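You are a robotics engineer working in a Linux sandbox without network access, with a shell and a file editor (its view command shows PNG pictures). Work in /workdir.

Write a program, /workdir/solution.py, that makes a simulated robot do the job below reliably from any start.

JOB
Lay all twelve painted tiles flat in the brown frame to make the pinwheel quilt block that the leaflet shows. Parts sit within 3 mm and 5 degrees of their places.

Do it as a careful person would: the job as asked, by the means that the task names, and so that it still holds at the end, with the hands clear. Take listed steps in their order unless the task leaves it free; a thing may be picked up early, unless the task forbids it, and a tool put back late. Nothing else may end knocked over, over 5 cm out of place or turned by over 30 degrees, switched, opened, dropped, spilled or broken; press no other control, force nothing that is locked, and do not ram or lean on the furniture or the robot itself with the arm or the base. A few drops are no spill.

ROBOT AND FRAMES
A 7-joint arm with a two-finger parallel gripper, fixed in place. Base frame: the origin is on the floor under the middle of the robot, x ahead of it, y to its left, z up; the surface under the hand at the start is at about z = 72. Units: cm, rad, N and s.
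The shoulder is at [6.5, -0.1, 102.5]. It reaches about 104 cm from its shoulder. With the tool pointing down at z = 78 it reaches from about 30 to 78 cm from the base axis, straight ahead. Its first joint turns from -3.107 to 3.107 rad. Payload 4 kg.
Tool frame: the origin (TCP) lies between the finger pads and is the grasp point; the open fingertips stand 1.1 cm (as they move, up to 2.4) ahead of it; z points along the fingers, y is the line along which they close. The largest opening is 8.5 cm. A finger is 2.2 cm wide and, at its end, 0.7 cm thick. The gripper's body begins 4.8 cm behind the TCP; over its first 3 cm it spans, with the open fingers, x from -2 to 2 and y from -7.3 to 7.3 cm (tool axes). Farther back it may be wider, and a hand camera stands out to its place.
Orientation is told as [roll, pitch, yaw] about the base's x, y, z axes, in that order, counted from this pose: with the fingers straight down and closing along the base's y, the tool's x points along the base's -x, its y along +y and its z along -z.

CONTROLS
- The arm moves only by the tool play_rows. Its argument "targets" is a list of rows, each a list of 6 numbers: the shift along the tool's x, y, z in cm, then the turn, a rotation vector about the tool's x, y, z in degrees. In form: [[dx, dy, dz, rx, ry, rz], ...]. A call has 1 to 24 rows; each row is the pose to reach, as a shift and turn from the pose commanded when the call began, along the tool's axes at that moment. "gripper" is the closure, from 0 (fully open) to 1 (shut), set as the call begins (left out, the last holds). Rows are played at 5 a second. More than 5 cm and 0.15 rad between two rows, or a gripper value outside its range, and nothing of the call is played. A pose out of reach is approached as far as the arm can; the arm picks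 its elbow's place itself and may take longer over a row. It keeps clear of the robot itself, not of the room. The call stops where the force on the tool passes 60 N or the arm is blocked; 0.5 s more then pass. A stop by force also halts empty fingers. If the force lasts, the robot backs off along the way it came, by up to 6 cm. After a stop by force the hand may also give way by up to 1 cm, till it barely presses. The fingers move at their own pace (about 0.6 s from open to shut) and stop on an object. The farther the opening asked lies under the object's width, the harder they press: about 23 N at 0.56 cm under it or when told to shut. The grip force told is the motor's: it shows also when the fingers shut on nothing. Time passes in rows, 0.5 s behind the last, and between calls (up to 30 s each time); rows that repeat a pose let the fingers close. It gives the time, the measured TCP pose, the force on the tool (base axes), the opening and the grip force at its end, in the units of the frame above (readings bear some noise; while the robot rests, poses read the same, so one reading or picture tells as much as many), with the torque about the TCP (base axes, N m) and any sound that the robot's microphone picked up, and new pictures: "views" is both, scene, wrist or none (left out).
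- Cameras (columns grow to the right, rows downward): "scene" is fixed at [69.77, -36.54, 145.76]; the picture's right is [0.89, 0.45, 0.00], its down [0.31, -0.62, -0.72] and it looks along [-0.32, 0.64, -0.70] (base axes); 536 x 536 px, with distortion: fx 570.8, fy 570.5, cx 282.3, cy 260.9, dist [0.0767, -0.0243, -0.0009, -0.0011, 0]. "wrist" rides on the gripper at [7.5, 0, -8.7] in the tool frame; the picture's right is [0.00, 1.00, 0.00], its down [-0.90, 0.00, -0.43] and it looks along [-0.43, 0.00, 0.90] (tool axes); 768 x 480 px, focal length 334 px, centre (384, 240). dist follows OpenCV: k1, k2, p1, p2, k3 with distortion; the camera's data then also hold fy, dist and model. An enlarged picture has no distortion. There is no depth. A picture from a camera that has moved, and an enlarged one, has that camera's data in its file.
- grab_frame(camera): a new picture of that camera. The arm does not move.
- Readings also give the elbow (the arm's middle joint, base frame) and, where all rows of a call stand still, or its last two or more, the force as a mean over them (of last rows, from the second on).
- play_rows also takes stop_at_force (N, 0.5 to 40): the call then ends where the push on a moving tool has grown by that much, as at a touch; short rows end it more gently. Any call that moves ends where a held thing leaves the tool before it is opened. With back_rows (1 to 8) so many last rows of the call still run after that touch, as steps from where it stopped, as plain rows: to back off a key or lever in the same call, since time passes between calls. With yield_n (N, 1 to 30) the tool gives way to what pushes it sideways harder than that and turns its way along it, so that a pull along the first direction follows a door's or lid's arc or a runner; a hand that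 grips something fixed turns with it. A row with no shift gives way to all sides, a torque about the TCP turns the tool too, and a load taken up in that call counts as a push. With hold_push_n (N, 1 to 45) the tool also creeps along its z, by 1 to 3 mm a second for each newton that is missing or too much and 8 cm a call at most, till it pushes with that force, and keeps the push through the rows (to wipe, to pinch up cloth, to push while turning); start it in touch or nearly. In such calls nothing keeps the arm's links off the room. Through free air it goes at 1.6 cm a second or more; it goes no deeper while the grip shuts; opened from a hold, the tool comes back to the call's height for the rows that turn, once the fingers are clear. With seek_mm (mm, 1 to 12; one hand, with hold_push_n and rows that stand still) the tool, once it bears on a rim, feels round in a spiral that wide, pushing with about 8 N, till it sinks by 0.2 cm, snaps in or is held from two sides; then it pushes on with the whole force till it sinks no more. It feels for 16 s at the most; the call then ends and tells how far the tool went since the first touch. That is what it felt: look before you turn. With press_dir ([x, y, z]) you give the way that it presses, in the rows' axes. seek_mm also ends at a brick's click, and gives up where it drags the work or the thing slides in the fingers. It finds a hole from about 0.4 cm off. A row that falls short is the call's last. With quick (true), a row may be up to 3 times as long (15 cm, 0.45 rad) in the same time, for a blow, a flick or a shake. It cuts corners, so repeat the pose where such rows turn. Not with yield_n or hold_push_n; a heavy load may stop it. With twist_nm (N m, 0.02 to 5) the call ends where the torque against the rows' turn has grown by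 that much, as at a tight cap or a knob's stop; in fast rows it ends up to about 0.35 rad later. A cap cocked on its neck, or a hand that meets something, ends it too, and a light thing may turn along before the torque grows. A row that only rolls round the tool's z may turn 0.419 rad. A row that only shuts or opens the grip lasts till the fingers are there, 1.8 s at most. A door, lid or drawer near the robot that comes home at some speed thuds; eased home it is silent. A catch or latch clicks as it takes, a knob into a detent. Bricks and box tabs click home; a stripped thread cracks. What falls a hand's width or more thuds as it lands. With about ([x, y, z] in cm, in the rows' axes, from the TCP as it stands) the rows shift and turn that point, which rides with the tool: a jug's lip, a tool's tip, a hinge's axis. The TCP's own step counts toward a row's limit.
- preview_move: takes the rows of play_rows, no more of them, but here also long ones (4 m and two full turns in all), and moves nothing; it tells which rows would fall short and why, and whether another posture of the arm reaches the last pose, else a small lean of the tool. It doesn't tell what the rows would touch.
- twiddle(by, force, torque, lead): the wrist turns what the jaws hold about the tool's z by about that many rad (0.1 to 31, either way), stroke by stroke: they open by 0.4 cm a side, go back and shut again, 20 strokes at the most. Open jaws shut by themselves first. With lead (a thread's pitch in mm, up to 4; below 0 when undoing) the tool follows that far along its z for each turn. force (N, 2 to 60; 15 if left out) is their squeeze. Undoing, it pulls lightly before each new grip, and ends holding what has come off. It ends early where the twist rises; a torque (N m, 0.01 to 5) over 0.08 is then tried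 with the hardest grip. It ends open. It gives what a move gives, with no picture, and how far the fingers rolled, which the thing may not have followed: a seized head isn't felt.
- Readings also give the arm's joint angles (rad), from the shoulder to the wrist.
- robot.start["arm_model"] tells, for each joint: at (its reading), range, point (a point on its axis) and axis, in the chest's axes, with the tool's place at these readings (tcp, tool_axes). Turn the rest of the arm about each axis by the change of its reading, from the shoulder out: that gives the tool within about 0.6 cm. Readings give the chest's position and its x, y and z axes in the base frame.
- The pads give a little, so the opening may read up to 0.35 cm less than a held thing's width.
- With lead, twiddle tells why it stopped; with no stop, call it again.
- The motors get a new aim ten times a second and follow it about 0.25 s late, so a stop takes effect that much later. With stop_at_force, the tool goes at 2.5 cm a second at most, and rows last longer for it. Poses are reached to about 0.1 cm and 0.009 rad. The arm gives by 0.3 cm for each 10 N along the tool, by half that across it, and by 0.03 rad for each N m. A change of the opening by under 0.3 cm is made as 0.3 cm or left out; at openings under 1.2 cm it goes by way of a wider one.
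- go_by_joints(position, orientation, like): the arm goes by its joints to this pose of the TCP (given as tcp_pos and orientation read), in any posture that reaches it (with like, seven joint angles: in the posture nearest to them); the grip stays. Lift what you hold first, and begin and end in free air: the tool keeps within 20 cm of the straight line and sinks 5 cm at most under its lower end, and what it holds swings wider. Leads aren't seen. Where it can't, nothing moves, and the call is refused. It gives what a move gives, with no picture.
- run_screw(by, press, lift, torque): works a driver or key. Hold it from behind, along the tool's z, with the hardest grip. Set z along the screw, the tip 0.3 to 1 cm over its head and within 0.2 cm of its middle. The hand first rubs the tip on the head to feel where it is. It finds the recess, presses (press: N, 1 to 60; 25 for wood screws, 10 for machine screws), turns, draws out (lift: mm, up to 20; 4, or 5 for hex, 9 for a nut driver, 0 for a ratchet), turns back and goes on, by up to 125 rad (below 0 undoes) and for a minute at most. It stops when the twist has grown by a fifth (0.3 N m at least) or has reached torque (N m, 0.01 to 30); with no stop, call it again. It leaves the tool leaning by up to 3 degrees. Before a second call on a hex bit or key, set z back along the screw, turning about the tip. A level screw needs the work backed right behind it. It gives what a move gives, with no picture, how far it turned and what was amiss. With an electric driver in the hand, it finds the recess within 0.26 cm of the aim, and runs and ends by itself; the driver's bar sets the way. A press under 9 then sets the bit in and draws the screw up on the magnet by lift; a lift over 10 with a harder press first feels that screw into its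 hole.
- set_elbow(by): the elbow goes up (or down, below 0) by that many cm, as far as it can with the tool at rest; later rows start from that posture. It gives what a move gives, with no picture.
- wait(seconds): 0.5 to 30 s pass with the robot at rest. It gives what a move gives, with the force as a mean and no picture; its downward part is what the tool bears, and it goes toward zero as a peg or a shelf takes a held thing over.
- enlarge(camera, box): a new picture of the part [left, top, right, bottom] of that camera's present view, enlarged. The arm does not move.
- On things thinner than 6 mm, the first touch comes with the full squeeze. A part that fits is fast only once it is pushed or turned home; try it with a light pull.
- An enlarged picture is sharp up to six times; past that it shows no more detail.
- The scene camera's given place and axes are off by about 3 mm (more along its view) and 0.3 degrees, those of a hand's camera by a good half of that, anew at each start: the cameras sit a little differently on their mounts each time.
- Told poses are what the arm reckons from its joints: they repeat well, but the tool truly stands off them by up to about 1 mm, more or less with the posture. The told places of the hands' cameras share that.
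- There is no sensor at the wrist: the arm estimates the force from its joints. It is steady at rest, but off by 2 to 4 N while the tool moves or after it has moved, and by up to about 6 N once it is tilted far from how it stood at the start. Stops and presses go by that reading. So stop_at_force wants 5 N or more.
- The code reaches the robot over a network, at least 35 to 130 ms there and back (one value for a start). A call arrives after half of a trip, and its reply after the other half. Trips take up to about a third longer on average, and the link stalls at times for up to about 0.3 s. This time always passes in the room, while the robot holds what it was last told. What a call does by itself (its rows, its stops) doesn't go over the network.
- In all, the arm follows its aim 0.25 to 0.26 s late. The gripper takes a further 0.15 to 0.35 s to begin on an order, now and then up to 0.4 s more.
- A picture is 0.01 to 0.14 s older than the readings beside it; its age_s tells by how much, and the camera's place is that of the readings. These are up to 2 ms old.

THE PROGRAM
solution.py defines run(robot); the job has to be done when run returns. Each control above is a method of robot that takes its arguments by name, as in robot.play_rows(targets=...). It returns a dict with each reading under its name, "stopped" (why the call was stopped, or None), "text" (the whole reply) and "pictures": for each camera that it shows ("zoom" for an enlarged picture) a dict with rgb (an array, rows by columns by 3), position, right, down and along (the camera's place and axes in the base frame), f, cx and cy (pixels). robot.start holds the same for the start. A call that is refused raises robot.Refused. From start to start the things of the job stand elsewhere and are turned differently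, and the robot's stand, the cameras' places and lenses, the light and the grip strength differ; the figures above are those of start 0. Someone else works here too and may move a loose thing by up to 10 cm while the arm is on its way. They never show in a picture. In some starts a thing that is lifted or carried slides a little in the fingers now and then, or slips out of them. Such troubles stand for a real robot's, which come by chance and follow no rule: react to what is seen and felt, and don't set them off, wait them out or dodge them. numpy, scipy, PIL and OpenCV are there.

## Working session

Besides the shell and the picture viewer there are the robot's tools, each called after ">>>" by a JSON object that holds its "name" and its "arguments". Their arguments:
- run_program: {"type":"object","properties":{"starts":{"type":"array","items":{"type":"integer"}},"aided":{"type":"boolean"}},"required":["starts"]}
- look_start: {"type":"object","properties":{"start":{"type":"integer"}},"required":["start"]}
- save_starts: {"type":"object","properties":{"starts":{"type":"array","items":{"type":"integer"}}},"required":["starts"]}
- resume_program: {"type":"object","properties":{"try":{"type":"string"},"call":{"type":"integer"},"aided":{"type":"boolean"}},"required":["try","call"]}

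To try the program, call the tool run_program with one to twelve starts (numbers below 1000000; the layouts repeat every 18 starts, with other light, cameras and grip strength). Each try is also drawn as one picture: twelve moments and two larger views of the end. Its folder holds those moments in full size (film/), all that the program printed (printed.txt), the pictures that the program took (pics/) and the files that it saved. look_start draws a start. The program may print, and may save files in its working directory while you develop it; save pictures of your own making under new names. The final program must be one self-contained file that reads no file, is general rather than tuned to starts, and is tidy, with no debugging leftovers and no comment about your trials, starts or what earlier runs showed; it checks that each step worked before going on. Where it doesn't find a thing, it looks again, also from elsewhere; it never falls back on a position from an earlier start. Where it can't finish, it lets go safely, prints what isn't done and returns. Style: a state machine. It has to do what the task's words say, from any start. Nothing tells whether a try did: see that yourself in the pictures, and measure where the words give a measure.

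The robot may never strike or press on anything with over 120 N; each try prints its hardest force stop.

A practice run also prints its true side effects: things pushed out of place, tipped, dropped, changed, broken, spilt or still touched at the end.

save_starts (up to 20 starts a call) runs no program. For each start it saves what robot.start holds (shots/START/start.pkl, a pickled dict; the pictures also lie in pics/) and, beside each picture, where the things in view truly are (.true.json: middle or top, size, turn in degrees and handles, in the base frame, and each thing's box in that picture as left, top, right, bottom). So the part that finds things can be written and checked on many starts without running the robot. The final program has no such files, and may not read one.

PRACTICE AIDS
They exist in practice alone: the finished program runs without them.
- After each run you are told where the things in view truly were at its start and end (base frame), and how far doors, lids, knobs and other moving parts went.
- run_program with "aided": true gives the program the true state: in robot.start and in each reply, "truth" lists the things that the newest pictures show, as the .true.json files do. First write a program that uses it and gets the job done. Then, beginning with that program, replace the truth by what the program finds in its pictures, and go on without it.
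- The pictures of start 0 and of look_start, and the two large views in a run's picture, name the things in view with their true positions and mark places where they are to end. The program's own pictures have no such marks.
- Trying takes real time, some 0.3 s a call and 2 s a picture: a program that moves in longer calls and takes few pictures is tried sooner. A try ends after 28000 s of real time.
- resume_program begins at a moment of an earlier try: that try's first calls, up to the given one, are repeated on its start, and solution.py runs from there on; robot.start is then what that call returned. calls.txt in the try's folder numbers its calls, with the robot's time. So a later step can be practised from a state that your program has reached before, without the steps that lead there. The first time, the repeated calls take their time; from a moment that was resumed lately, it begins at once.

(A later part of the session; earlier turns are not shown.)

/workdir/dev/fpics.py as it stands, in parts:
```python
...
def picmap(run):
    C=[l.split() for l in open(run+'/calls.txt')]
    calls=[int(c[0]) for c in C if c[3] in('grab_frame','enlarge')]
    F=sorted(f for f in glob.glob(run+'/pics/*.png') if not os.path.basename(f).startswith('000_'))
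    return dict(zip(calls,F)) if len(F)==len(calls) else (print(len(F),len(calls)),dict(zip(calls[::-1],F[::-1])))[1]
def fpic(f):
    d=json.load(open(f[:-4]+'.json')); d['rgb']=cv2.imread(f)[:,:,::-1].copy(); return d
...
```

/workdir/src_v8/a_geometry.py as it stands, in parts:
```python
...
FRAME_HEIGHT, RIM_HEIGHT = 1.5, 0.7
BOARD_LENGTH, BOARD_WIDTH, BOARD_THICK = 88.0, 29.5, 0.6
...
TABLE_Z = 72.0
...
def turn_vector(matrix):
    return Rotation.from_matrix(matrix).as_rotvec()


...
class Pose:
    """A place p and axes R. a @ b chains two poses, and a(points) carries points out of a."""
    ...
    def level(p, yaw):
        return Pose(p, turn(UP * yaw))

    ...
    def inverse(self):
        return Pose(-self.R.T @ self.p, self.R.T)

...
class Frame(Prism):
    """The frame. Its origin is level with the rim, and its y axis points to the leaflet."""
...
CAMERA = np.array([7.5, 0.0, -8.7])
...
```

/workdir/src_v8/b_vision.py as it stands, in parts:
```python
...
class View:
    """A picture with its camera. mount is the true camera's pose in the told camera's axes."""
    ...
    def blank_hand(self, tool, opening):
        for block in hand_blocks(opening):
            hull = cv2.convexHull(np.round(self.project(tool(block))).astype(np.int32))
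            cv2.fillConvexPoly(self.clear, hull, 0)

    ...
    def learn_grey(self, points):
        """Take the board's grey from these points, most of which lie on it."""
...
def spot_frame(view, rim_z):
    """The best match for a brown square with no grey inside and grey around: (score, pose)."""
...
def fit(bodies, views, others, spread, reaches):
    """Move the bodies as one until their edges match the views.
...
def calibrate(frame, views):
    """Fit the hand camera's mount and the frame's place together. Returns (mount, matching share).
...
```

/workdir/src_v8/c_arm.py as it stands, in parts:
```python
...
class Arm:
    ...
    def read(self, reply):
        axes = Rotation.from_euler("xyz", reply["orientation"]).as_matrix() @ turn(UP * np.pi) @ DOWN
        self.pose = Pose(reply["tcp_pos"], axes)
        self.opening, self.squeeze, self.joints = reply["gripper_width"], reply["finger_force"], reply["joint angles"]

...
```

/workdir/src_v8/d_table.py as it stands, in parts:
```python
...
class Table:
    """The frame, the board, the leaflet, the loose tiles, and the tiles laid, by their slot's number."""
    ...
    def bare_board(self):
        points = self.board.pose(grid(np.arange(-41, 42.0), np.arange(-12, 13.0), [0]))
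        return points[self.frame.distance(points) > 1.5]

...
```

>>> {"name": "run_program", "arguments": {"starts": [47,48,49,50,51,52,53,54,55,56,57,58]}}

```text
start 47: the program ran to its end; ended at 468 s after 334 calls; force stops 0; side effects: none; picture: runs/038_start47/film.png
truly, at the start (base frame, cm): border strip middle [46.0, 33.7, 73.3], turned 1.0 degrees; red triangle tile middle [56.1, 14.7, 73.3], turned -80.0 degrees; cream triangle tile middle [46.6, -17.6, 73.3], turned 160.0 degrees; border strip middle [47.0, -36.7, 73.3], turned -2.0 degrees; yellow triangle tile middle [53.6, -29.9, 73.3], turned -61.0 degrees; cream triangle tile middle [58.1, 40.7, 73.3], turned -85.0 degrees; border strip middle [40.6, -43.1, 73.3], turned -166.0 degrees; red triangle tile middle [57.9, -42.9, 73.3], turned 92.0 degrees; cream triangle tile middle [33.2, 10.4, 73.4], turned -16.0 degrees; border strip middle [40.7, 39.4, 73.3], turned -4.0 degrees; yellow triangle tile middle [37.6, 24.1, 73.3], turned 174.0 degrees; cream triangle tile middle [32.5, -31.5, 73.3], turned -156.0 degrees
truly, at the end (base frame, cm): border strip middle [56.8, -2.8, 74.1], turned -90.0 degrees; red triangle tile middle [46.6, 1.6, 74.1], turned -180.0 degrees; cream triangle tile middle [52.5, 1.6, 74.1], turned -90.0 degrees; border strip middle [48.2, -8.8, 74.1], turned 0.0 degrees; yellow triangle tile middle [46.4, -4.4, 74.1], turned -90.0 degrees; cream triangle tile middle [52.6, -4.5, 74.1], turned -180.0 degrees; border strip middle [50.8, 5.8, 74.1], turned 0.0 degrees; red triangle tile middle [52.4, -4.6, 74.1], turned 0.0 degrees; cream triangle tile middle [46.5, -4.6, 74.1], turned 91.0 degrees; border strip middle [42.2, -0.2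, 74.1], turned -90.0 degrees; yellow triangle tile middle [52.6, 1.5, 74.1], turned 90.0 degrees; cream triangle tile middle [46.5, 1.5, 74.1], turned 0.0 degrees; block frame middle [49.5, -1.5, 73.3], turned -90.0 degrees; quilt project board middle [47.5, -1.5, 72.3], turned -90.0 degrees; quilt block leaflet middle [77.1, 4.3, 85.3], turned -92.0 degrees
All twelve tiles lie in their places.

start 48: the program ran to its end; ended at 433 s after 304 calls; force stops 0; side effects: none; picture: runs/038_start48/film.png
truly, at the start (base frame, cm): border strip middle [9.3, 55.8, 73.3], turned -131.0 degrees; red triangle tile middle [35.7, 61.4, 73.3], turned 53.0 degrees; cream triangle tile middle [25.7, 34.6, 73.3], turned -173.0 degrees; border strip middle [66.3, 14.4, 73.3], turned 43.0 degrees; yellow triangle tile middle [65.6, 26.8, 73.3], turned 50.0 degrees; cream triangle tile middle [19.0, 53.4, 73.3], turned -125.0 degrees; border strip middle [73.2, 7.3, 73.2], turned 161.0 degrees; red triangle tile middle [56.9, 31.0, 73.3], turned 46.0 degrees; cream triangle tile middle [12.8, 44.6, 73.0], turned 149.0 degrees; border strip middle [13.8, 69.7, 73.3], turned 44.0 degrees; yellow triangle tile middle [30.3, 71.2, 73.3], turned 79.0 degrees; cream triangle tile middle [40.8, 16.6, 72.6], turned -180.0 degrees
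truly, at the end (base frame, cm): border strip middle [49.2, 45.3, 74.1], turned -45.0 degrees; red triangle tile middle [47.4, 40.9, 74.1], turned 45.0 degrees; cream triangle tile middle [47.4, 41.0, 74.1], turned -134.0 degrees; border strip middle [38.9, 47.0, 74.1], turned 45.0 degrees; yellow triangle tile middle [43.3, 45.3, 74.1], turned 136.0 degrees; cream triangle tile middle [43.1, 45.4, 74.1], turned -44.0 degrees; border strip middle [37.1, 36.8, 74.1], turned -45.0 degrees; red triangle tile middle [38.9, 41.2, 74.1], turned -135.0 degrees; cream triangle tile middle [43.2, 36.7, 74.1], turned 134.0 degrees; border strip middle [47.4, 35.0, 74.1], turned 45.0 degrees; yellow triangle tile middle [43.0, 36.8, 74.1], turned -45.0 degrees; cream triangle tile middle [38.8, 41.0, 74.1], turned 45.0 degrees; block frame middle [43.1, 41.0, 73.3], turned -45.0 degrees; quilt project board middle [41.7, 39.6, 72.3], turned -45.0 degrees; quilt block leaflet middle [65.4, 55.4, 85.3], turned -50.0 degrees
All twelve tiles lie in their places.

start 49: the program ran to its end; ended at 464 s after 341 calls; force stops 0; side effects: none; picture: runs/038_start49/film.png
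truly, at the start (base frame, cm): border strip middle [52.8, 36.9, 73.3], turned 166.0 degrees; red triangle tile middle [56.1, 14.7, 73.3], turned -80.0 degrees; cream triangle tile middle [46.5, -17.7, 73.3], turned 57.0 degrees; border strip middle [47.0, -36.7, 73.3], turned -2.0 degrees; yellow triangle tile middle [55.4, -27.5, 73.3], turned 5.0 degrees; cream triangle tile middle [41.2, 24.4, 73.3], turned -170.0 degrees; border strip middle [48.0, -42.5, 73.3], turned 1.0 degrees; red triangle tile middle [63.4, -27.8, 73.1], turned 179.0 degrees; cream triangle tile middle [32.4, 1.3, 73.3], turned 8.0 degrees; border strip middle [55.8, 43.3, 73.1], turned -3.0 degrees; yellow triangle tile middle [53.4, 26.3, 73.3], turned 100.0 degrees; cream triangle tile middle [36.3, -23.2, 73.3], turned -164.0 degrees; block frame middle [49.5, -1.5, 73.3], turned -90.0 degrees; quilt project board middle [47.5, -1.5, 72.3], turned -90.0 degrees; quilt block leaflet middle [76.8, 5.8, 85.3], turned -98.0 degrees
truly, at the end (base frame, cm): border strip middle [56.8, -2.8, 74.1], turned 90.0 degrees; red triangle tile middle [46.6, 1.6, 74.1], turned -180.0 degrees; cream triangle tile middle [46.4, 1.5, 74.1], turned 0.0 degrees; border strip middle [50.8, 5.7, 74.1], turned 0.0 degrees; yellow triangle tile middle [46.4, -4.4, 74.1], turned -89.0 degrees; cream triangle tile middle [52.6, -4.5, 74.1], turned 180.0 degrees; border strip middle [42.2, -0.2, 74.1], turned -90.0 degrees; red triangle tile middle [52.4, -4.6, 74.1], turned 0.0 degrees; cream triangle tile middle [46.5, -4.6, 74.1], turned 90.0 degrees; border strip middle [48.3, -8.8, 74.1], turned 0.0 degrees; yellow triangle tile middle [52.6, 1.4, 74.1], turned 90.0 degrees; cream triangle tile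 middle [52.5, 1.6, 74.1], turned -90.0 degrees; block frame middle [49.5, -1.5, 73.3], turned -90.0 degrees; quilt project board middle [47.5, -1.5, 72.3], turned -90.0 degrees; quilt block leaflet middle [76.8, 5.8, 85.3], turned -98.0 degrees
All twelve tiles lie in their places.

start 50: the program ran to its end; ended at 95 s after 53 calls; force stops 0; side effects: none; picture: runs/038_start50/film.png
truly, at the start (base frame, cm): border strip middle [8.7, 63.4, 73.3], turned 46.0 degrees; red triangle tile middle [29.3, 57.2, 73.3], turned -35.0 degrees; cream triangle tile middle [25.0, 28.5, 73.3], turned -163.0 degrees; border strip middle [59.2, 14.4, 73.3], turned 43.0 degrees; yellow triangle tile middle [58.6, 26.8, 73.3], turned 50.0 degrees; cream triangle tile middle [11.9, 53.4, 73.3], turned -125.0 degrees; border strip middle [68.3, 9.3, 73.2], turned -49.0 degrees; red triangle tile middle [52.8, 35.8, 73.3], turned 120.0 degrees; cream triangle tile middle [19.5, 46.6, 73.3], turned -152.0 degrees; border strip middle [1.5, 67.3, 73.3], turned 48.0 degrees; yellow triangle tile middle [20.9, 74.6, 73.3], turned 53.0 degrees; cream triangle tile middle [50.6, 18.9, 73.3], turned 11.0 degrees; block frame middle [36.1, 41.0, 73.3], turned -45.0 degrees; quilt project board middle [34.6, 39.6, 72.3], turned -45.0 degrees
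truly, at the end (base frame, cm): border strip middle [8.7, 63.4, 73.3], turned 46.0 degrees; red triangle tile middle [29.3, 57.2, 73.3], turned -35.0 degrees; cream triangle tile middle [25.0, 28.5, 73.3], turned -163.0 degrees; border strip middle [59.2, 14.4, 73.3], turned 43.0 degrees; yellow triangle tile middle [58.6, 26.8, 73.3], turned 50.0 degrees; cream triangle tile middle [11.9, 53.4, 73.3], turned -125.0 degrees; border strip middle [68.3, 9.3, 73.2], turned -49.0 degrees; red triangle tile middle [52.8, 35.8, 73.3], turned 120.0 degrees; cream triangle tile middle [19.5, 46.6, 73.3], turned -152.0 degrees; border strip middle [1.5, 67.3, 73.3], turned 48.0 degrees; yellow triangle tile middle [20.9, 74.6, 73.3], turned 53.0 degrees; cream triangle tile middle [50.6, 18.9, 73.3], turned 11.0 degrees; block frame middle [36.1, 41.0, 73.3], turned -45.0 degrees; quilt project board middle [34.6, 39.6, 72.3], turned -45.0 degrees; quilt block leaflet middle [53.1, 60.7, 85.3], turned -42.0 degrees
Not done: blue tile 1 is not laid, blue tile 2 is not laid, blue tile 3 is not laid, blue tile 4 is not laid, red tile 5 is not laid, red tile 6 is not laid, yellow tile 7 is not laid, yellow tile 8 is not laid, cream tile 9 is not laid, cream tile 10 is not laid, cream tile 11 is not laid, cream tile 12 is not laid

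start 51: the program ran to its end; ended at 673 s after 452 calls; force stops 0; side effects: none; picture: runs/038_start51/film.png
truly, at the start (base frame, cm): border strip middle [59.1, 44.9, 73.3], turned 90.0 degrees; red triangle tile middle [56.1, 19.7, 73.3], turned -80.0 degrees; cream triangle tile middle [46.5, -14.0, 73.3], turned 166.0 degrees; border strip middle [55.7, -35.9, 73.3], turned 26.0 degrees; yellow triangle tile middle [48.4, -25.0, 73.3], turned 123.0 degrees; cream triangle tile middle [33.2, 30.0, 73.4], turned 2.0 degrees; border strip middle [39.7, -39.4, 73.3], turned 146.0 degrees; red triangle tile middle [55.8, -13.9, 73.3], turned -60.0 degrees; cream triangle tile middle [33.2, 19.4, 73.3], turned 81.0 degrees; border strip middle [39.5, 38.6, 73.3], turned -179.0 degrees; yellow triangle tile middle [52.8, 32.4, 73.3], turned 94.0 degrees; cream triangle tile middle [32.8, -24.7, 73.3], turned 176.0 degrees; block frame middle [49.5, 3.5, 73.3], turned -90.0 degrees; quilt project board middle [47.5, 3.5, 72.3], turned -90.0 degrees; quilt block leaflet middle [75.6, 3.7, 85.3], turned -86.0 degrees
truly, at the end (base frame, cm): border strip middle [42.2, 4.7, 74.1], turned -90.0 degrees; red triangle tile middle [46.6, 6.5, 74.1], turned 179.0 degrees; cream triangle tile middle [52.6, 0.4, 74.1], turned -179.0 degrees; border strip middle [48.2, -3.8, 74.1], turned 0.0 degrees; yellow triangle tile middle [52.6, 6.4, 74.1], turned 90.0 degrees; cream triangle tile middle [46.4, 6.5, 74.1], turned 0.0 degrees; border strip middle [56.8, 2.2, 74.1], turned -90.0 degrees; red triangle tile middle [52.4, 0.3, 74.1], turned 0.0 degrees; cream triangle tile middle [52.5, 6.6, 74.1], turned -90.0 degrees; border strip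 middle [50.8, 10.7, 74.1], turned 180.0 degrees; yellow triangle tile middle [46.4, 0.5, 74.1], turned -90.0 degrees; cream triangle tile middle [46.5, 0.5, 74.1], turned 90.0 degrees; block frame middle [49.5, 3.5, 73.3], turned -90.0 degrees; quilt project board middle [47.5, 3.5, 72.3], turned -90.0 degrees; quilt block leaflet middle [75.6, 3.7, 85.3], turned -86.0 degrees
All twelve tiles lie in their places.

start 52: the program ran to its end; ended at 425 s after 312 calls; force stops 0; side effects: none; picture: runs/038_start52/film.png
truly, at the start (base frame, cm): border strip middle [20.6, 58.2, 73.3], turned 94.0 degrees; red triangle tile middle [36.5, 62.2, 73.3], turned 84.0 degrees; cream triangle tile middle [49.2, 21.7, 73.3], turned 45.0 degrees; border strip middle [66.3, 14.4, 73.3], turned 43.0 degrees; yellow triangle tile middle [65.6, 26.8, 73.3], turned 50.0 degrees; cream triangle tile middle [13.0, 47.1, 73.3], turned -168.0 degrees; border strip middle [71.1, 11.0, 73.3], turned 46.0 degrees; red triangle tile middle [55.1, 31.3, 73.3], turned 108.0 degrees; cream triangle tile middle [29.5, 50.7, 73.3], turned 15.0 degrees; border strip middle [6.0, 61.0, 73.3], turned -133.0 degrees; yellow triangle tile middle [27.7, 68.6, 73.3], turned -146.0 degrees; cream triangle tile middle [51.8, 12.5, 73.3], turned 150.0 degrees; block frame middle [43.1, 41.0, 73.3], turned -45.0 degrees; quilt project board middle [41.7, 39.6, 72.3], turned -45.0 degrees; quilt block leaflet middle [60.8, 61.2, 85.3], turned -48.0 degrees
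truly, at the end (base frame, cm): border strip middle [38.9, 47.0, 74.1], turned 45.0 degrees; red triangle tile middle [38.8, 41.1, 74.1], turned -135.0 degrees; cream triangle tile middle [43.1, 45.3, 74.1], turned -45.0 degrees; border strip middle [37.1, 36.8, 74.1], turned 135.0 degrees; yellow triangle tile middle [43.2, 45.3, 74.1], turned 135.0 degrees; cream triangle tile middle [43.2, 36.8, 74.1], turned 135.0 degrees; border strip middle [47.4, 35.0, 74.1], turned 45.0 degrees; red triangle tile middle [47.4, 40.9, 74.1], turned 45.0 degrees; cream triangle tile middle [38.8, 40.9, 74.1], turned 45.0 degrees; border strip middle [49.2, 45.3, 74.1], turned -45.0 degrees; yellow triangle tile middle [43.0, 36.7, 74.1], turned -45.0 degrees; cream triangle tile middle [47.5, 41.1, 74.1], turned -135.0 degrees; block frame middle [43.1, 41.0, 73.3], turned -45.0 degrees; quilt project board middle [41.7, 39.6, 72.3], turned -45.0 degrees; quilt block leaflet middle [60.8, 61.2, 85.3], turned -48.0 degrees
All twelve tiles lie in their places.

start 53: the program ran to its end; ended at 444 s after 310 calls; force stops 0; side effects: none; picture: runs/038_start53/film.png
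truly, at the start (base frame, cm): border strip middle [8.7, 63.4, 73.3], turned 46.0 degrees; red triangle tile middle [27.7, 55.5, 73.3], turned 2.0 degrees; cream triangle tile middle [35.2, 18.5, 73.3], turned -107.0 degrees; border strip middle [59.2, 14.4, 73.3], turned 43.0 degrees; yellow triangle tile middle [58.6, 26.8, 73.3], turned 50.0 degrees; cream triangle tile middle [14.2, 59.2, 73.3], turned 93.0 degrees; border strip middle [67.2, 11.2, 73.3], turned -118.0 degrees; red triangle tile middle [53.4, 35.9, 73.3], turned 54.0 degrees; cream triangle tile middle [16.6, 37.7, 73.3], turned -94.0 degrees; border strip middle [1.8, 71.0, 73.0], turned 41.0 degrees; yellow triangle tile middle [20.6, 72.8, 73.3], turned -60.0 degrees; cream triangle tile middle [47.3, 21.5, 73.3], turned -97.0 degrees; block frame middle [36.1, 41.0, 73.3], turned -45.0 degrees; quilt project board middle [34.6, 39.6, 72.3], turned -45.0 degrees
truly, at the end (base frame, cm): border strip middle [42.1, 45.3, 74.1], turned 135.0 degrees; red triangle tile middle [40.3, 40.9, 74.1], turned 45.0 degrees; cream triangle tile middle [36.0, 36.8, 74.1], turned 135.0 degrees; border strip middle [30.0, 36.8, 74.1], turned 135.0 degrees; yellow triangle tile middle [36.2, 45.3, 74.1], turned 135.0 degrees; cream triangle tile middle [36.1, 45.3, 74.1], turned -44.0 degrees; border strip middle [31.8, 47.1, 74.1], turned -135.0 degrees; red triangle tile middle [31.8, 41.2, 74.1], turned -135.0 degrees; cream triangle tile middle [31.7, 41.0, 74.1], turned 45.0 degrees; border strip middle [40.4, 35.1, 74.1], turned -135.0 degrees; yellow triangle tile middle [35.9, 36.8, 74.1], turned -45.0 degrees; cream triangle tile middle [40.4, 41.1, 74.1], turned -135.0 degrees; block frame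 middle [36.1, 41.0, 73.3], turned -45.0 degrees; quilt project board middle [34.6, 39.6, 72.3], turned -45.0 degrees; quilt block leaflet middle [56.2, 59.0, 85.3], turned -41.0 degrees
All twelve tiles lie in their places.

start 54: the program ran to its end; ended at 421 s after 305 calls; force stops 0; side effects: none; picture: runs/038_start54/film.png
truly, at the start (base frame, cm): border strip middle [8.7, 63.4, 73.3], turned 46.0 degrees; red triangle tile middle [29.3, 57.2, 73.3], turned -35.0 degrees; cream triangle tile middle [38.6, 11.3, 72.9], turned 158.0 degrees; border strip middle [59.2, 14.4, 73.3], turned 43.0 degrees; yellow triangle tile middle [58.6, 26.8, 73.3], turned 50.0 degrees; cream triangle tile middle [11.9, 53.4, 73.3], turned -125.0 degrees; border strip middle [59.1, 2.8, 73.3], turned -162.0 degrees; red triangle tile middle [53.7, 34.1, 73.3], turned 69.0 degrees; cream triangle tile middle [17.5, 46.1, 73.3], turned -122.0 degrees; border strip middle [1.2, 65.4, 73.3], turned 38.0 degrees; yellow triangle tile middle [19.1, 63.4, 73.3], turned 145.0 degrees; cream triangle tile middle [42.2, 24.6, 73.3], turned -136.0 degrees; block frame middle [36.1, 41.0, 73.3], turned -45.0 degrees; quilt project board middle [34.6, 39.6, 72.3], turned -45.0 degrees
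truly, at the end (base frame, cm): border strip middle [40.3, 35.0, 74.1], turned 45.0 degrees; red triangle tile middle [40.4, 40.9, 74.1], turned 45.0 degrees; cream triangle tile middle [36.1, 36.8, 74.1], turned 135.0 degrees; border strip middle [31.8, 47.1, 74.1], turned 45.0 degrees; yellow triangle tile middle [35.9, 36.8, 74.1], turned -45.0 degrees; cream triangle tile middle [31.7, 41.0, 74.1], turned 45.0 degrees; border strip middle [30.0, 36.8, 74.1], turned -45.0 degrees; red triangle tile middle [31.8, 41.2, 74.1], turned -135.0 degrees; cream triangle tile middle [36.0, 45.4, 74.1], turned -45.0 degrees; border strip middle [42.1, 45.3, 74.1], turned 135.0 degrees; yellow triangle tile middle [36.1, 45.3, 74.1], turned 136.0 degrees; cream triangle tile middle [40.4, 41.1, 74.1], turned -136.0 degrees; block frame middle [36.1, 41.0, 73.3], turned -45.0 degrees; quilt project board middle [34.6, 39.6, 72.3], turned -45.0 degrees; quilt block leaflet middle [58.3, 57.3, 85.3], turned -39.0 degrees
All twelve tiles lie in their places.

start 55: the program ran to its end; ended at 527 s after 379 calls; force stops 0; side effects: none; picture: runs/038_start55/film.png
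truly, at the start (base frame, cm): border strip middle [46.0, 35.0, 73.3], turned 72.0 degrees; red triangle tile middle [44.6, 22.1, 73.3], turned 103.0 degrees; cream triangle tile middle [42.0, -12.1, 73.3], turned 52.0 degrees; border strip middle [42.0, -31.7, 73.3], turned -2.0 degrees; yellow triangle tile middle [50.4, -22.5, 73.3], turned 5.0 degrees; cream triangle tile middle [31.6, 31.5, 73.3], turned 32.0 degrees; border strip middle [34.8, -21.9, 73.3], turned 4.0 degrees; red triangle tile middle [52.6, -11.8, 73.3], turned 110.0 degrees; cream triangle tile middle [28.0, 17.1, 73.3], turned 116.0 degrees; border strip middle [38.0, 48.4, 73.1], turned -178.0 degrees; yellow triangle tile middle [53.6, 33.8, 73.3], turned 89.0 degrees; cream triangle tile middle [29.9, -32.7, 73.3], turned 94.0 degrees; quilt block leaflet middle [69.2, 6.8, 85.3], turned -91.0 degrees; block frame middle [44.5, 3.5, 73.3], turned -90.0 degrees; quilt project board middle [42.5, 3.5, 72.3], turned -90.0 degrees
truly, at the end (base frame, cm): border strip middle [37.2, 4.8, 74.1], turned 90.0 degrees; red triangle tile middle [41.6, 6.6, 74.1], turned -180.0 degrees; cream triangle tile middle [41.5, 0.4, 74.1], turned 90.0 degrees; border strip middle [45.8, 10.7, 74.1], turned 0.0 degrees; yellow triangle tile middle [47.6, 6.4, 74.1], turned 90.0 degrees; cream triangle tile middle [47.5, 6.6, 74.1], turned -90.0 degrees; border strip middle [51.8, 2.2, 74.1], turned 90.0 degrees; red triangle tile middle [47.4, 0.4, 74.1], turned 0.0 degrees; cream triangle tile middle [41.4, 6.5, 74.1], turned 0.0 degrees; border strip middle [43.2, -3.8, 74.1], turned 180.0 degrees; yellow triangle tile middle [41.3, 0.5, 74.1], turned -90.0 degrees; cream triangle tile middle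 [47.6, 0.5, 74.1], turned 180.0 degrees; block frame middle [44.5, 3.5, 73.3], turned -90.0 degrees; quilt project board middle [42.5, 3.5, 72.3], turned -90.0 degrees; quilt block leaflet middle [69.2, 6.8, 85.3], turned -91.0 degrees
All twelve tiles lie in their places.

start 56: the program ran to its end; ended at 424 s after 308 calls; force stops 0; side effects: none; picture: runs/038_start56/film.png
truly, at the start (base frame, cm): border strip middle [12.2, 59.9, 73.3], turned 46.0 degrees; red triangle tile middle [31.5, 53.1, 73.3], turned 91.0 degrees; cream triangle tile middle [48.8, 25.1, 73.3], turned 127.0 degrees; border strip middle [67.2, 13.9, 73.3], turned 56.0 degrees; yellow triangle tile middle [62.1, 23.3, 73.3], turned 50.0 degrees; cream triangle tile middle [8.9, 46.0, 73.6], turned 17.0 degrees; border strip middle [65.1, 0.1, 73.2], turned 72.0 degrees; red triangle tile middle [56.0, 30.4, 73.3], turned 150.0 degrees; cream triangle tile middle [29.7, 24.3, 73.4], turned -35.0 degrees; border strip middle [6.3, 67.9, 73.2], turned 137.0 degrees; yellow triangle tile middle [15.0, 53.2, 73.3], turned 130.0 degrees; cream triangle tile middle [44.8, 6.4, 73.0], turned 161.0 degrees; block frame middle [39.6, 37.5, 73.3], turned -45.0 degrees; quilt project board middle [38.2, 36.1, 72.3], turned -45.0 degrees; quilt block leaflet middle [56.5, 55.5, 85.3], turned -47.0 degrees
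truly, at the end (base frame, cm): border strip middle [33.6, 33.2, 74.1], turned 135.0 degrees; red triangle tile middle [35.3, 37.6, 74.1], turned -135.0 degrees; cream triangle tile middle [39.6, 41.8, 74.1], turned -45.0 degrees; border strip middle [45.6, 41.7, 74.1], turned 135.0 degrees; yellow triangle tile middle [39.7, 41.8, 74.1], turned 135.0 degrees; cream triangle tile middle [35.4, 37.5, 74.1], turned 45.0 degrees; border strip middle [35.3, 43.5, 74.1], turned 45.0 degrees; red triangle tile middle [43.9, 37.4, 74.1], turned 45.0 degrees; cream triangle tile middle [39.6, 33.3, 74.1], turned 135.0 degrees; border strip middle [43.8, 31.5, 74.1], turned 45.0 degrees; yellow triangle tile middle [39.4, 33.2, 74.1], turned -45.0 degrees; cream triangle tile middle [43.8, 37.5, 74.1], turned -136.0 degrees; block frame middle [39.6, 37.5, 73.3], turned -45.0 degrees; quilt project board middle [38.2, 36.1, 72.3], turned -45.0 degrees; quilt block leaflet middle [56.5, 55.5, 85.3], turned -47.0 degrees
All twelve tiles lie in their places.

start 57: the program ran to its end; ended at 465 s after 334 calls; force stops 0; side effects: none; picture: runs/038_start57/film.png
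truly, at the start (base frame, cm): border strip middle [22.8, 56.4, 73.3], turned 46.0 degrees; red triangle tile middle [43.4, 50.1, 73.3], turned -35.0 degrees; cream triangle tile middle [55.6, 15.4, 73.3], turned 155.0 degrees; border strip middle [73.3, 7.3, 73.3], turned 43.0 degrees; yellow triangle tile middle [72.7, 19.8, 73.3], turned 50.0 degrees; cream triangle tile middle [25.4, 48.5, 73.3], turned -98.0 degrees; border strip middle [81.6, 3.3, 73.3], turned -179.0 degrees; red triangle tile middle [81.6, 23.8, 72.8], turned 12.0 degrees; cream triangle tile middle [28.7, 29.4, 73.1], turned 132.0 degrees; border strip middle [20.8, 67.3, 73.3], turned -89.0 degrees; yellow triangle tile middle [38.1, 59.6, 73.3], turned -75.0 degrees; cream triangle tile middle [64.7, 8.4, 73.3], turned -105.0 degrees; block frame middle [50.2, 34.0, 73.3], turned -45.0 degrees; quilt project board middle [48.8, 32.5, 72.3], turned -45.0 degrees
truly, at the end (base frame, cm): border strip middle [56.2, 38.2, 74.1], turned -45.0 degrees; red triangle tile middle [45.9, 34.1, 74.1], turned -135.0 degrees; cream triangle tile middle [54.6, 34.0, 74.1], turned -135.0 degrees; border strip middle [44.2, 29.7, 74.1], turned -45.0 degrees; yellow triangle tile middle [50.1, 29.7, 74.1], turned -45.0 degrees; cream triangle tile middle [50.1, 38.3, 74.1], turned -45.0 degrees; border strip middle [54.5, 27.9, 74.1], turned -135.0 degrees; red triangle tile middle [54.5, 33.8, 74.1], turned 45.0 degrees; cream triangle tile middle [50.2, 29.7, 74.1], turned 135.0 degrees; border strip middle [46.0, 40.0, 74.1], turned -135.0 degrees; yellow triangle tile middle [50.4, 38.2, 74.1], turned 135.0 degrees; cream triangle tile middle [45.9, 33.9, 74.1], turned 45.0 degrees; block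 frame middle [50.2, 34.0, 73.3], turned -45.0 degrees; quilt project board middle [48.8, 32.5, 72.3], turned -45.0 degrees; quilt block leaflet middle [70.1, 52.7, 85.3], turned -50.0 degrees
All twelve tiles lie in their places.

start 58: the program ran to its end; ended at 456 s after 323 calls; force stops 0; side effects: none; picture: runs/038_start58/film.png
truly, at the start (base frame, cm): border strip middle [15.8, 56.4, 73.3], turned 46.0 degrees; red triangle tile middle [30.4, 49.1, 73.3], turned 81.0 degrees; cream triangle tile middle [39.3, 14.3, 73.3], turned 91.0 degrees; border strip middle [66.3, 7.3, 73.3], turned 43.0 degrees; yellow triangle tile middle [65.3, 16.0, 73.3], turned -50.0 degrees; cream triangle tile middle [19.0, 46.4, 73.3], turned -125.0 degrees; border strip middle [71.1, 3.9, 73.3], turned 46.0 degrees; red triangle tile middle [74.8, 23.1, 72.9], turned 12.0 degrees; cream triangle tile middle [27.8, 21.8, 72.7], turned -177.0 degrees; border strip middle [14.3, 68.6, 73.2], turned 84.0 degrees; yellow triangle tile middle [30.0, 63.3, 73.3], turned -125.0 degrees; cream triangle tile middle [48.2, 8.2, 73.3], turned -88.0 degrees; block frame middle [43.1, 33.9, 73.3], turned -45.0 degrees; quilt project board middle [41.7, 32.5, 72.3], turned -45.0 degrees
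truly, at the end (base frame, cm): border strip middle [49.2, 38.2, 74.1], turned -45.0 degrees; red triangle tile middle [38.9, 34.1, 74.1], turned -135.0 degrees; cream triangle tile middle [38.8, 33.9, 74.1], turned 45.0 degrees; border strip middle [38.9, 40.0, 74.1], turned 45.0 degrees; yellow triangle tile middle [43.3, 38.2, 74.1], turned 135.0 degrees; cream triangle tile middle [43.0, 38.3, 74.1], turned -45.0 degrees; border strip middle [37.1, 29.7, 74.1], turned -45.0 degrees; red triangle tile middle [47.4, 33.8, 74.1], turned 45.0 degrees; cream triangle tile middle [43.2, 29.7, 74.1], turned 135.0 degrees; border strip middle [47.4, 28.0, 74.1], turned 45.0 degrees; yellow triangle tile middle [43.0, 29.7, 74.1], turned -45.0 degrees; cream triangle tile middle [47.5, 34.0, 74.1], turned -135.0 degrees; block frame middle [43.1, 34.0, 73.3], turned -45.0 degrees; quilt project board middle [41.7, 32.5, 72.3], turned -45.0 degrees; quilt block leaflet middle [59.4, 56.2, 85.3], turned -47.0 degrees
All twelve tiles lie in their places.
```

```bash
cd /workdir && cat runs/038_start50/calls.txt | awk '{printf "%s:%s ", $1,$4}'; echo; ls runs/038_start50/pics | tr '\n' ' '; cat dev/fpics.py
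```

```text
1:grab_frame 2:go_by_joints 3:play_rows 4:grab_frame 5:play_rows 6:play_rows 7:play_rows 8:play_rows 9:grab_frame 10:go_by_joints 11:play_rows 12:grab_frame 13:play_rows 14:play_rows 15:play_rows 16:play_rows 17:grab_frame 18:go_by_joints 19:play_rows 20:grab_frame 21:play_rows 22:play_rows 23:play_rows 24:play_rows 25:play_rows 26:grab_frame 27:play_rows 28:grab_frame 29:play_rows 30:grab_frame 31:play_rows 32:grab_frame 33:play_rows 34:grab_frame 35:grab_frame 36:go_by_joints 37:play_rows 38:grab_frame 39:play_rows 40:play_rows 41:play_rows 42:play_rows 43:play_rows 44:grab_frame 45:play_rows 46:grab_frame 47:play_rows 48:grab_frame 49:play_rows 50:grab_frame 51:play_rows 52:grab_frame 53:play_rows 
000_scene.json 000_scene.png 000_wrist.json 000_wrist.png 001_scene.json 001_scene.png 005_wrist.json 005_wrist.png 011_scene.json 011_scene.png 014_wrist.json 014_wrist.png 021_scene.json 021_scene.png 024_wrist.json 024_wrist.png 032_wrist.json 032_wrist.png 035_wrist.json 035_wrist.png 037_wrist.json 037_wrist.png 039_wrist.json 039_wrist.png 042_wrist.json 042_wrist.png 043_scene.json 043_scene.png 047_wrist.json 047_wrist.png 054_wrist.json 054_wrist.png 057_wrist.json 057_wrist.png 059_wrist.json 059_wrist.png 061_wrist.json 061_wrist.png 064_wrist.json 064_wrist.png # pictures of a final-build run by call number: python3 dev/fpics.py RUN call call ...
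__name__='x'; exec(open('/workdir/dev/t6.py').read())
import glob,json,os
def picmap(run):
    C=[l.split() for l in open(run+'/calls.txt')]
    calls=[int(c[0]) for c in C if c[3] in('grab_frame','enlarge')]
    F=sorted(f for f in glob.glob(run+'/pics/*.png') if not os.path.basename(f).startswith('000_'))
    return dict(zip(calls,F)) if len(F)==len(calls) else (print(len(F),len(calls)),dict(zip(calls[::-1],F[::-1])))[1]
def fpic(f):
    d=json.load(open(f[:-4]+'.json')); d['rgb']=cv2.imread(f)[:,:,::-1].copy(); return d
if sys.argv[0].endswith('fpics.py'):
    M=picmap(sys.argv[1]); ims=[]
    for a in sys.argv[2:]:
        i=min(k for k in M if k>=int(a)); ims.append(label(cv2.resize(fpic(M[i])['rgb'],(768,480))[:400],f'{i}'))
    sheet(ims,3,.6)
```

View /workdir/runs/038_start50/film.png

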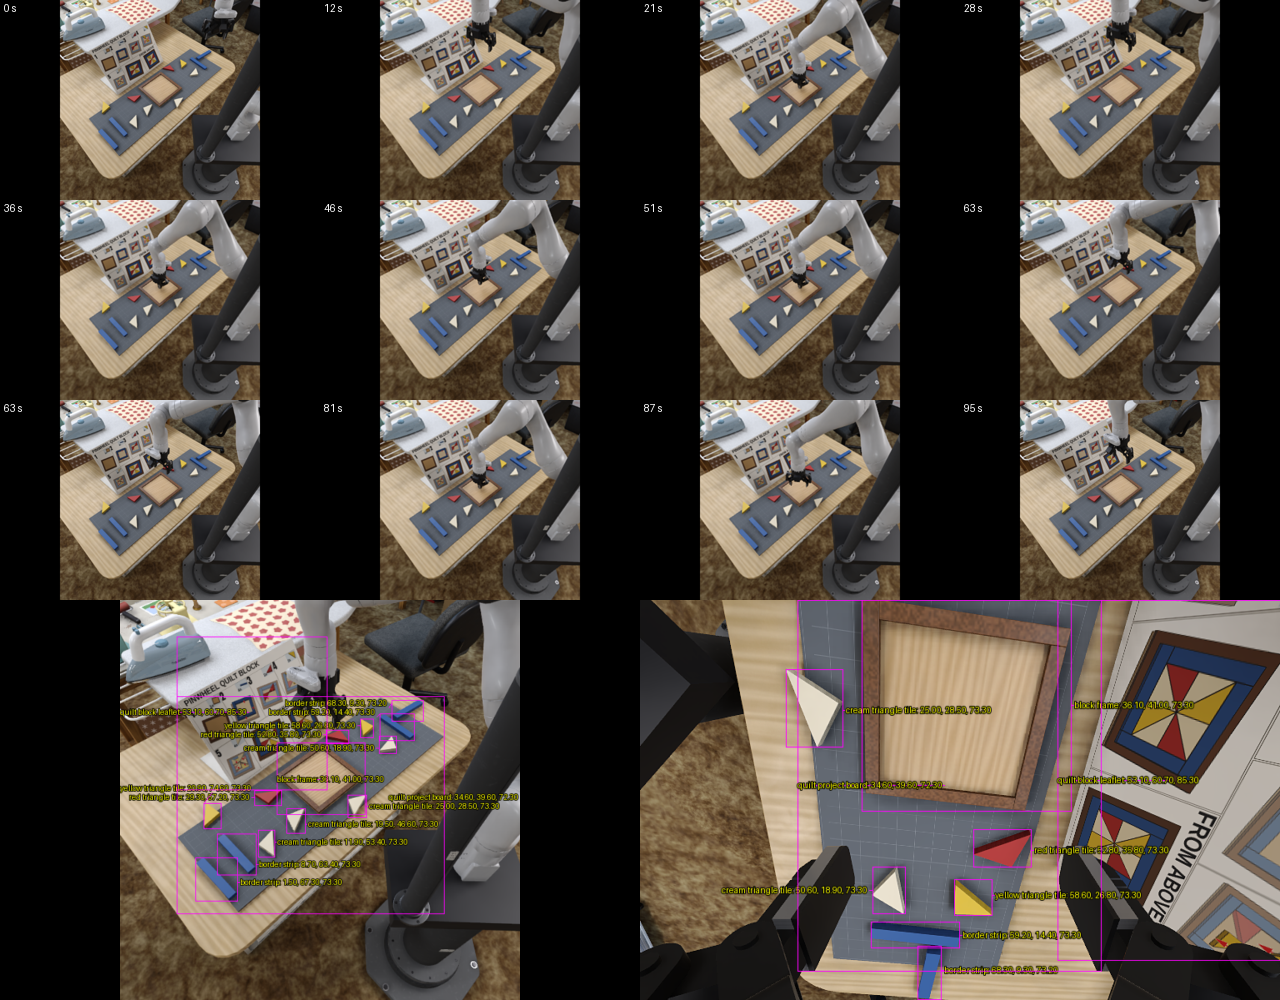

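```bash
cd /workdir && cat dev/t6.py | head -40; cat > dev/t35.py <<'E'
import sys
exec(open('/workdir/dev/fpics.py').read())
run='runs/038_start50'; M=picmap(run)
rim=TABLE_Z+BOARD_THICK+FRAME_HEIGHT
for c in (1,9,17,35):
    v=View(fpic(M[c])); s,g=spot_frame(v,rim); print('scene',c,round(s,2),g.p,round(np.degrees(g.yaw)))
for c in (4,12,20,38):
    v=View(fpic(M[c])); s,g=spot_frame(v,rim); print('wrist',c,v.camera.p,round(s,2),g.p,round(np.degrees(g.yaw)))
    f=Frame(g); print('  fit',fit([f],[v],[],(1,1,1,.002,.002,.1),(.6,.4,.2,.1)),f.pose.p,np.degrees(f.pose.yaw))
E
python3 dev/t35.py; python3 dev/fpics.py runs/038_start50 4 26 28 30 32 34
```

```text
exec(open('dev/lib.py').read())
def tool_of(r): return Pose(r['tcp_pos'],Rotation.from_euler('xyz',r['orientation']).as_matrix()@turn(UP*np.pi)@DOWN)
def view_at(L,i,grey=USUAL_GREY,mount=Pose()):
    v=View(list(unpack(L[i][2])['pictures'].values())[-1],grey,mount); j=i
    while 'tcp_pos' not in L[j][2]: j-=1
    v.blank_hand(tool_of(L[j][2]),L[j][2]['gripper_width']); return v
def things(L,i):
    t=L[i][2].get('truth') or []
    return t['things'] if isinstance(t,dict) else t
if __name__=='__main__':
  for run in sys.argv[1:]:
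    L=load(run); P=pics(L); T={t['name']:t for i in P for t in things(L,i)}
    f=T['block frame']; F=Pose.level((*f['centre'][:2],74.1),np.radians(f['yaw'])); print({k:v for k,v in T['quilt block leaflet'].items() if k!='box'})
    lf=T['quilt block leaflet']; ly=np.radians(lf['yaw'])
    for i in P[-4:-1]:
        v=view_at(L,i); v.learn_grey(F(grid(np.arange(-40,40.),np.arange(-15,12.),[-1.5])))
        foot=Pose.level((*lf['centre'][:2],72),ly)@Pose((0,-9.6,0)); lp=leaflet_on(foot)
        out=[]
        for pts in (lp.pose(grid(np.arange(-19,19.),[-14.3],[0])),lp.pose(grid(np.arange(-19,19.),np.arange(-13,0.),[0])),foot(grid((-24,24),np.arange(0,6.),[0]))):
            s,seen=v.shades(v.project(pts)); s=s[seen]
            if len(s): out.append(np.round(np.percentile(np.c_[s[:,1],s[:,0]-s[:,1]-(s[:,2]-s[:,1])/2],[20,50,80],axis=0).T.ravel(),2))
        print(i,*out)
scene 1 0.97 [34.8 40.4 74.1] 45
scene 9 0.9 [34.8 40.4 74.1] 45
scene 17 0.89 [34.8 40.4 74.1] 45
scene 35 0.96 [34.8 40.4 74.1] 45
wrist 4 [ 43.5   36.23 114.26] 0.92 [36.4 40.8 74.1] 45
  fit (0.8837209302325582, 152) [36.349 40.947 74.834] 44.870120787070825
wrist 12 [ 43.5   36.26 114.23] 0.97 [36.4 40.8 74.1] 45
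  fit (0.8604651162790697, 148) [36.331 40.947 74.834] 44.866683290780145
wrist 20 [ 43.52  36.21 114.23] 0.97 [36.4 40.8 74.1] 45
  fit (0.8662790697674418, 149) [36.327 40.924 74.819] 44.87707431808655
wrist 38 [ 43.42  36.28 114.21] 0.97 [36.4 40.8 74.1] 45
  fit (0.8837209302325582, 152) [36.321 40.958 74.831] 44.887064587501776
```

View /workdir/dev/v.png

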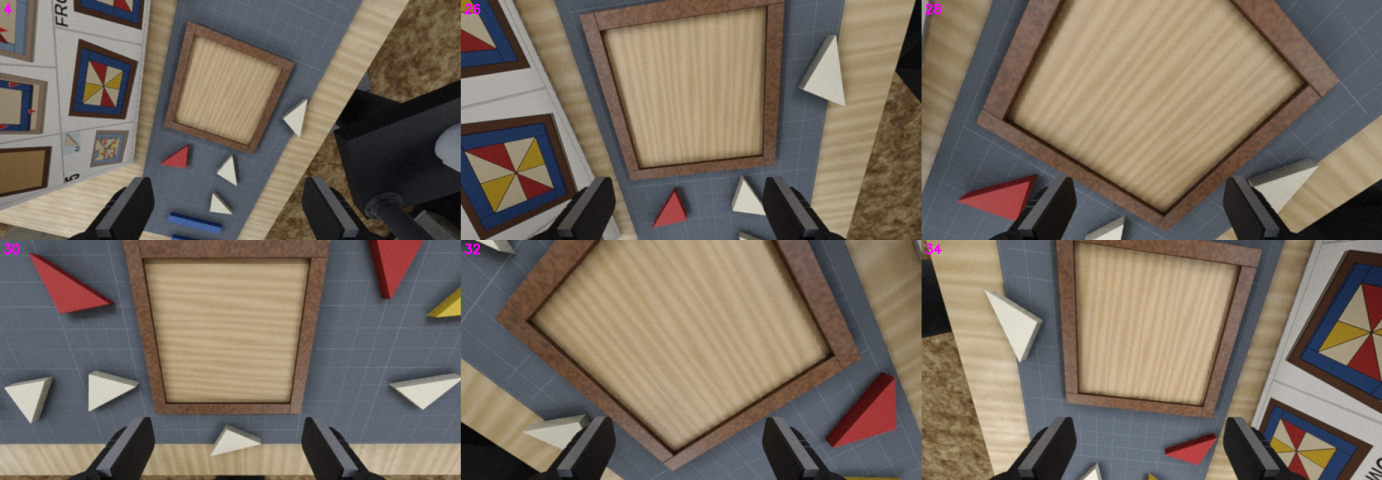

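```bash
cd /workdir && cat > dev/t35.py <<'E'
import sys
exec(open('/workdir/dev/fpics.py').read())
def views_of(run,calls):
    M=picmap(run); V=[]
    for c in calls:
        v=View(fpic(M[c])); 
        cam=Pose(CAMERA,np.column_stack([(0,1,0),(-0.9026,0,-0.4305),(-0.4305,0,0.9026)]))
        v.blank_hand(v.told@cam.inverse(),8.5); V.append(v)
    return V
if __name__=='x' and sys.argv[0].endswith('t35.py'):
  for z in (74.1,74.0,73.95,74.2):
    V=views_of('runs/038_start50',(26,28,30,32,34))
    T=Table(Pose.level((36.33,40.93,z),np.radians(-45.1)))
    for v in V: v.learn_grey(T.bare_board())
    m,s=calibrate(T.frame,V); print(z,round(s,2),m.p,np.degrees(turn_vector(m.R)),T.frame.pose.p)
    for k in range(2):
        m0=m
        for v in V: v.told=v.told@m; v.camera=v.told
        m,s=calibrate(T.frame,V); print('   again',round(s,2),m.p,np.degrees(turn_vector(m.R)),T.frame.pose.p)
  print(V[0].f,V[0].centre,V[0].grey)
E
python3 dev/t35.py; cat runs/038_start50/pics/005_wrist.json; cat runs/038_start52/pics/000_wrist.json; cat dev/show.py | head -30; cat dev/lib.py
```

```text
74.1 0.69 [0.081 0.025 0.172] [ 0.27   0.005 -0.161] [36.258 41.017 74.1  ]
   again 0.8 [ 0.019 -0.116  0.45 ] [-0.242  0.098 -0.163] [36.056 40.954 74.101]
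   again 1.0 [0.041 0.107 0.154] [ 0.145 -0.068  0.164] [36.048 40.915 74.101]
74.0 0.69 [ 0.082 -0.017  0.238] [ 0.247 -0.007 -0.173] [36.266 41.016 74.   ]
   again 0.72 [-0.014 -0.083  0.332] [-0.068  0.119 -0.165] [36.097 40.978 74.001]
   again 1.0 [0.071 0.079 0.298] [ 0.009 -0.068  0.162] [36.047 40.914 74.001]
73.95 0.69 [ 0.085 -0.041  0.279] [ 0.23  -0.013 -0.184] [36.27  41.019 73.95 ]
   again 0.71 [ 0.001 -0.069  0.331] [-0.025  0.084 -0.132] [36.108 40.98  73.951]
   again 1.0 [0.056 0.066 0.302] [-0.022 -0.042  0.173] [36.047 40.915 73.951]
74.2 0.68 [0.065 0.07  0.144] [ 0.366  0.056 -0.246] [36.206 40.996 74.2  ]
   again 1.0 [0.081 0.003 0.543] [-0.164 -0.051  0.153] [36.047 40.913 74.201]
   again 1.0 [ 0.01  -0.008 -0.   ] [-0.02  -0.059  0.145] [36.049 40.916 74.201]
334.5 [383.5 239.5] [-1.057 -0.968 -0.867]
{"position": [43.5, 36.23, 114.26], "right": [-0.4325, -0.9016, -0.0019], "down": [-0.8154, 0.3902, 0.4277], "along": [-0.3849, 0.1865, -0.9039], "f": 334.5, "cx": 384.0, "cy": 240.0, "age_s": 0.091}{"position": [39.75, 27.08, 109.6], "right": [0.0009, 1.0, 0.0004], "down": [0.9033, -0.001, 0.4291], "along": [0.4291, -0.0001, -0.9033], "f": 334.5, "cx": 384.0, "cy": 240.0, "age_s": 0.101}import pickle,sys,numpy as np,cv2
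L=pickle.load(open(sys.argv[1]+'/log.pkl','rb'))
idx=[int(x) for x in sys.argv[2].split(',')]; sc=float(sys.argv[3]) if len(sys.argv)>3 else 1; nc=int(sys.argv[4]) if len(sys.argv)>4 else 2
ims=[]
for i in idx:
    im=np.zeros((480,768,3),np.uint8); r=L[i]['pic']['rgb'][:480,:768]; im[:r.shape[0],:r.shape[1]]=r
    cv2.putText(im,f"{i} {L[i]['tag']}",(5,22),0,.7,(255,0,255),2); ims.append(cv2.resize(im,None,fx=sc,fy=sc,interpolation=cv2.INTER_AREA))
while len(ims)%nc: ims.append(ims[0]*0)
cv2.imwrite('dev/v.png',np.vstack([np.hstack(ims[i:i+nc]) for i in range(0,len(ims),nc)])[...,::-1])
import os
import pickle,json,glob,time,sys
for f in sorted(glob.glob(os.environ.get('SRC','/workdir/src')+'/[a-z]_*.py')): exec(compile(open(f).read(),f,'exec'))
np.set_printoptions(precision=3,suppress=True,linewidth=160)
def truth_tile(t):
    y=np.radians(t['yaw']); c=np.array(t['centre'])+[0,0,.7]
    if 'strip' in t['name']: return Tile('blue',Pose.level(c,y))
    if 'tri' in t['name']: return Tile(t['name'].split()[0],Pose.level(c+heading(y+np.radians(225))*TRIANGLE_HEIGHT/2,y+np.radians(135)))
def draw(view,bodies,others=(),edges=True,sc=1):
    im=np.clip(view.light**(1/2.2)*255-4,0,255).astype(np.uint8); im=cv2.resize(im,None,fx=sc,fy=sc,interpolation=cv2.INTER_CUBIC)
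    cs,_=cv2.findContours(cv2.resize((view.clear<0.5).astype(np.uint8),None,fx=sc,fy=sc,interpolation=cv2.INTER_NEAREST),cv2.RETR_LIST,cv2.CHAIN_APPROX_SIMPLE); cv2.drawContours(im,cs,-1,(255,0,255),1)
    for b in bodies:
        if edges:
            P,A,m,w=measure_edges(view,b,others,0.05)
            for p,mm,ww in zip((view.project(P)+.5)*sc-.5,m,w): cv2.circle(im,tuple(np.round(p*16).astype(int)),20,(0,255,0) if ww>.3 and abs(mm)<.06 else (255,0,0),-1,cv2.LINE_AA,4)
        else:
            uv=(view.project(b.corners()[:len(b.outline)])+.5)*sc-.5
            cv2.polylines(im,[np.round(uv*16).astype(np.int32)],True,(0,255,0),1,cv2.LINE_AA,4)
    return im
def sheet(ims,nc=2,sc=1,name='dev/v.png'):
    H=max(i.shape[0] for i in ims); W=max(i.shape[1] for i in ims)
    ims=[cv2.copyMakeBorder(i,0,H-i.shape[0],0,W-i.shape[1],0) for i in ims]
    while len(ims)%nc: ims.append(ims[0]*0)
    M=np.vstack([np.hstack(ims[i:i+nc]) for i in range(0,len(ims),nc)])
    cv2.imwrite(name,cv2.resize(M,None,fx=sc,fy=sc,interpolation=cv2.INTER_AREA)[...,::-1])
def load(run):
    L=pickle.load(open(f'{run}/log.pkl','rb'))
    return L
def unpack(r):
    r=dict(r); r['pictures']={k:dict(p,rgb=cv2.imdecode(p['rgb'],1)) for k,p in r['pictures'].items()}; return r
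def pics(L): return [i for i,l in enumerate(L) if l[2]['pictures'] and i]
def label(im,t):
    im=im.copy(); cv2.putText(im,str(t),(5,22),0,.7,(255,0,255),2); return im
def rgb(L,i): return list(unpack(L[i][2])['pictures'].values())[-1]['rgb']
```

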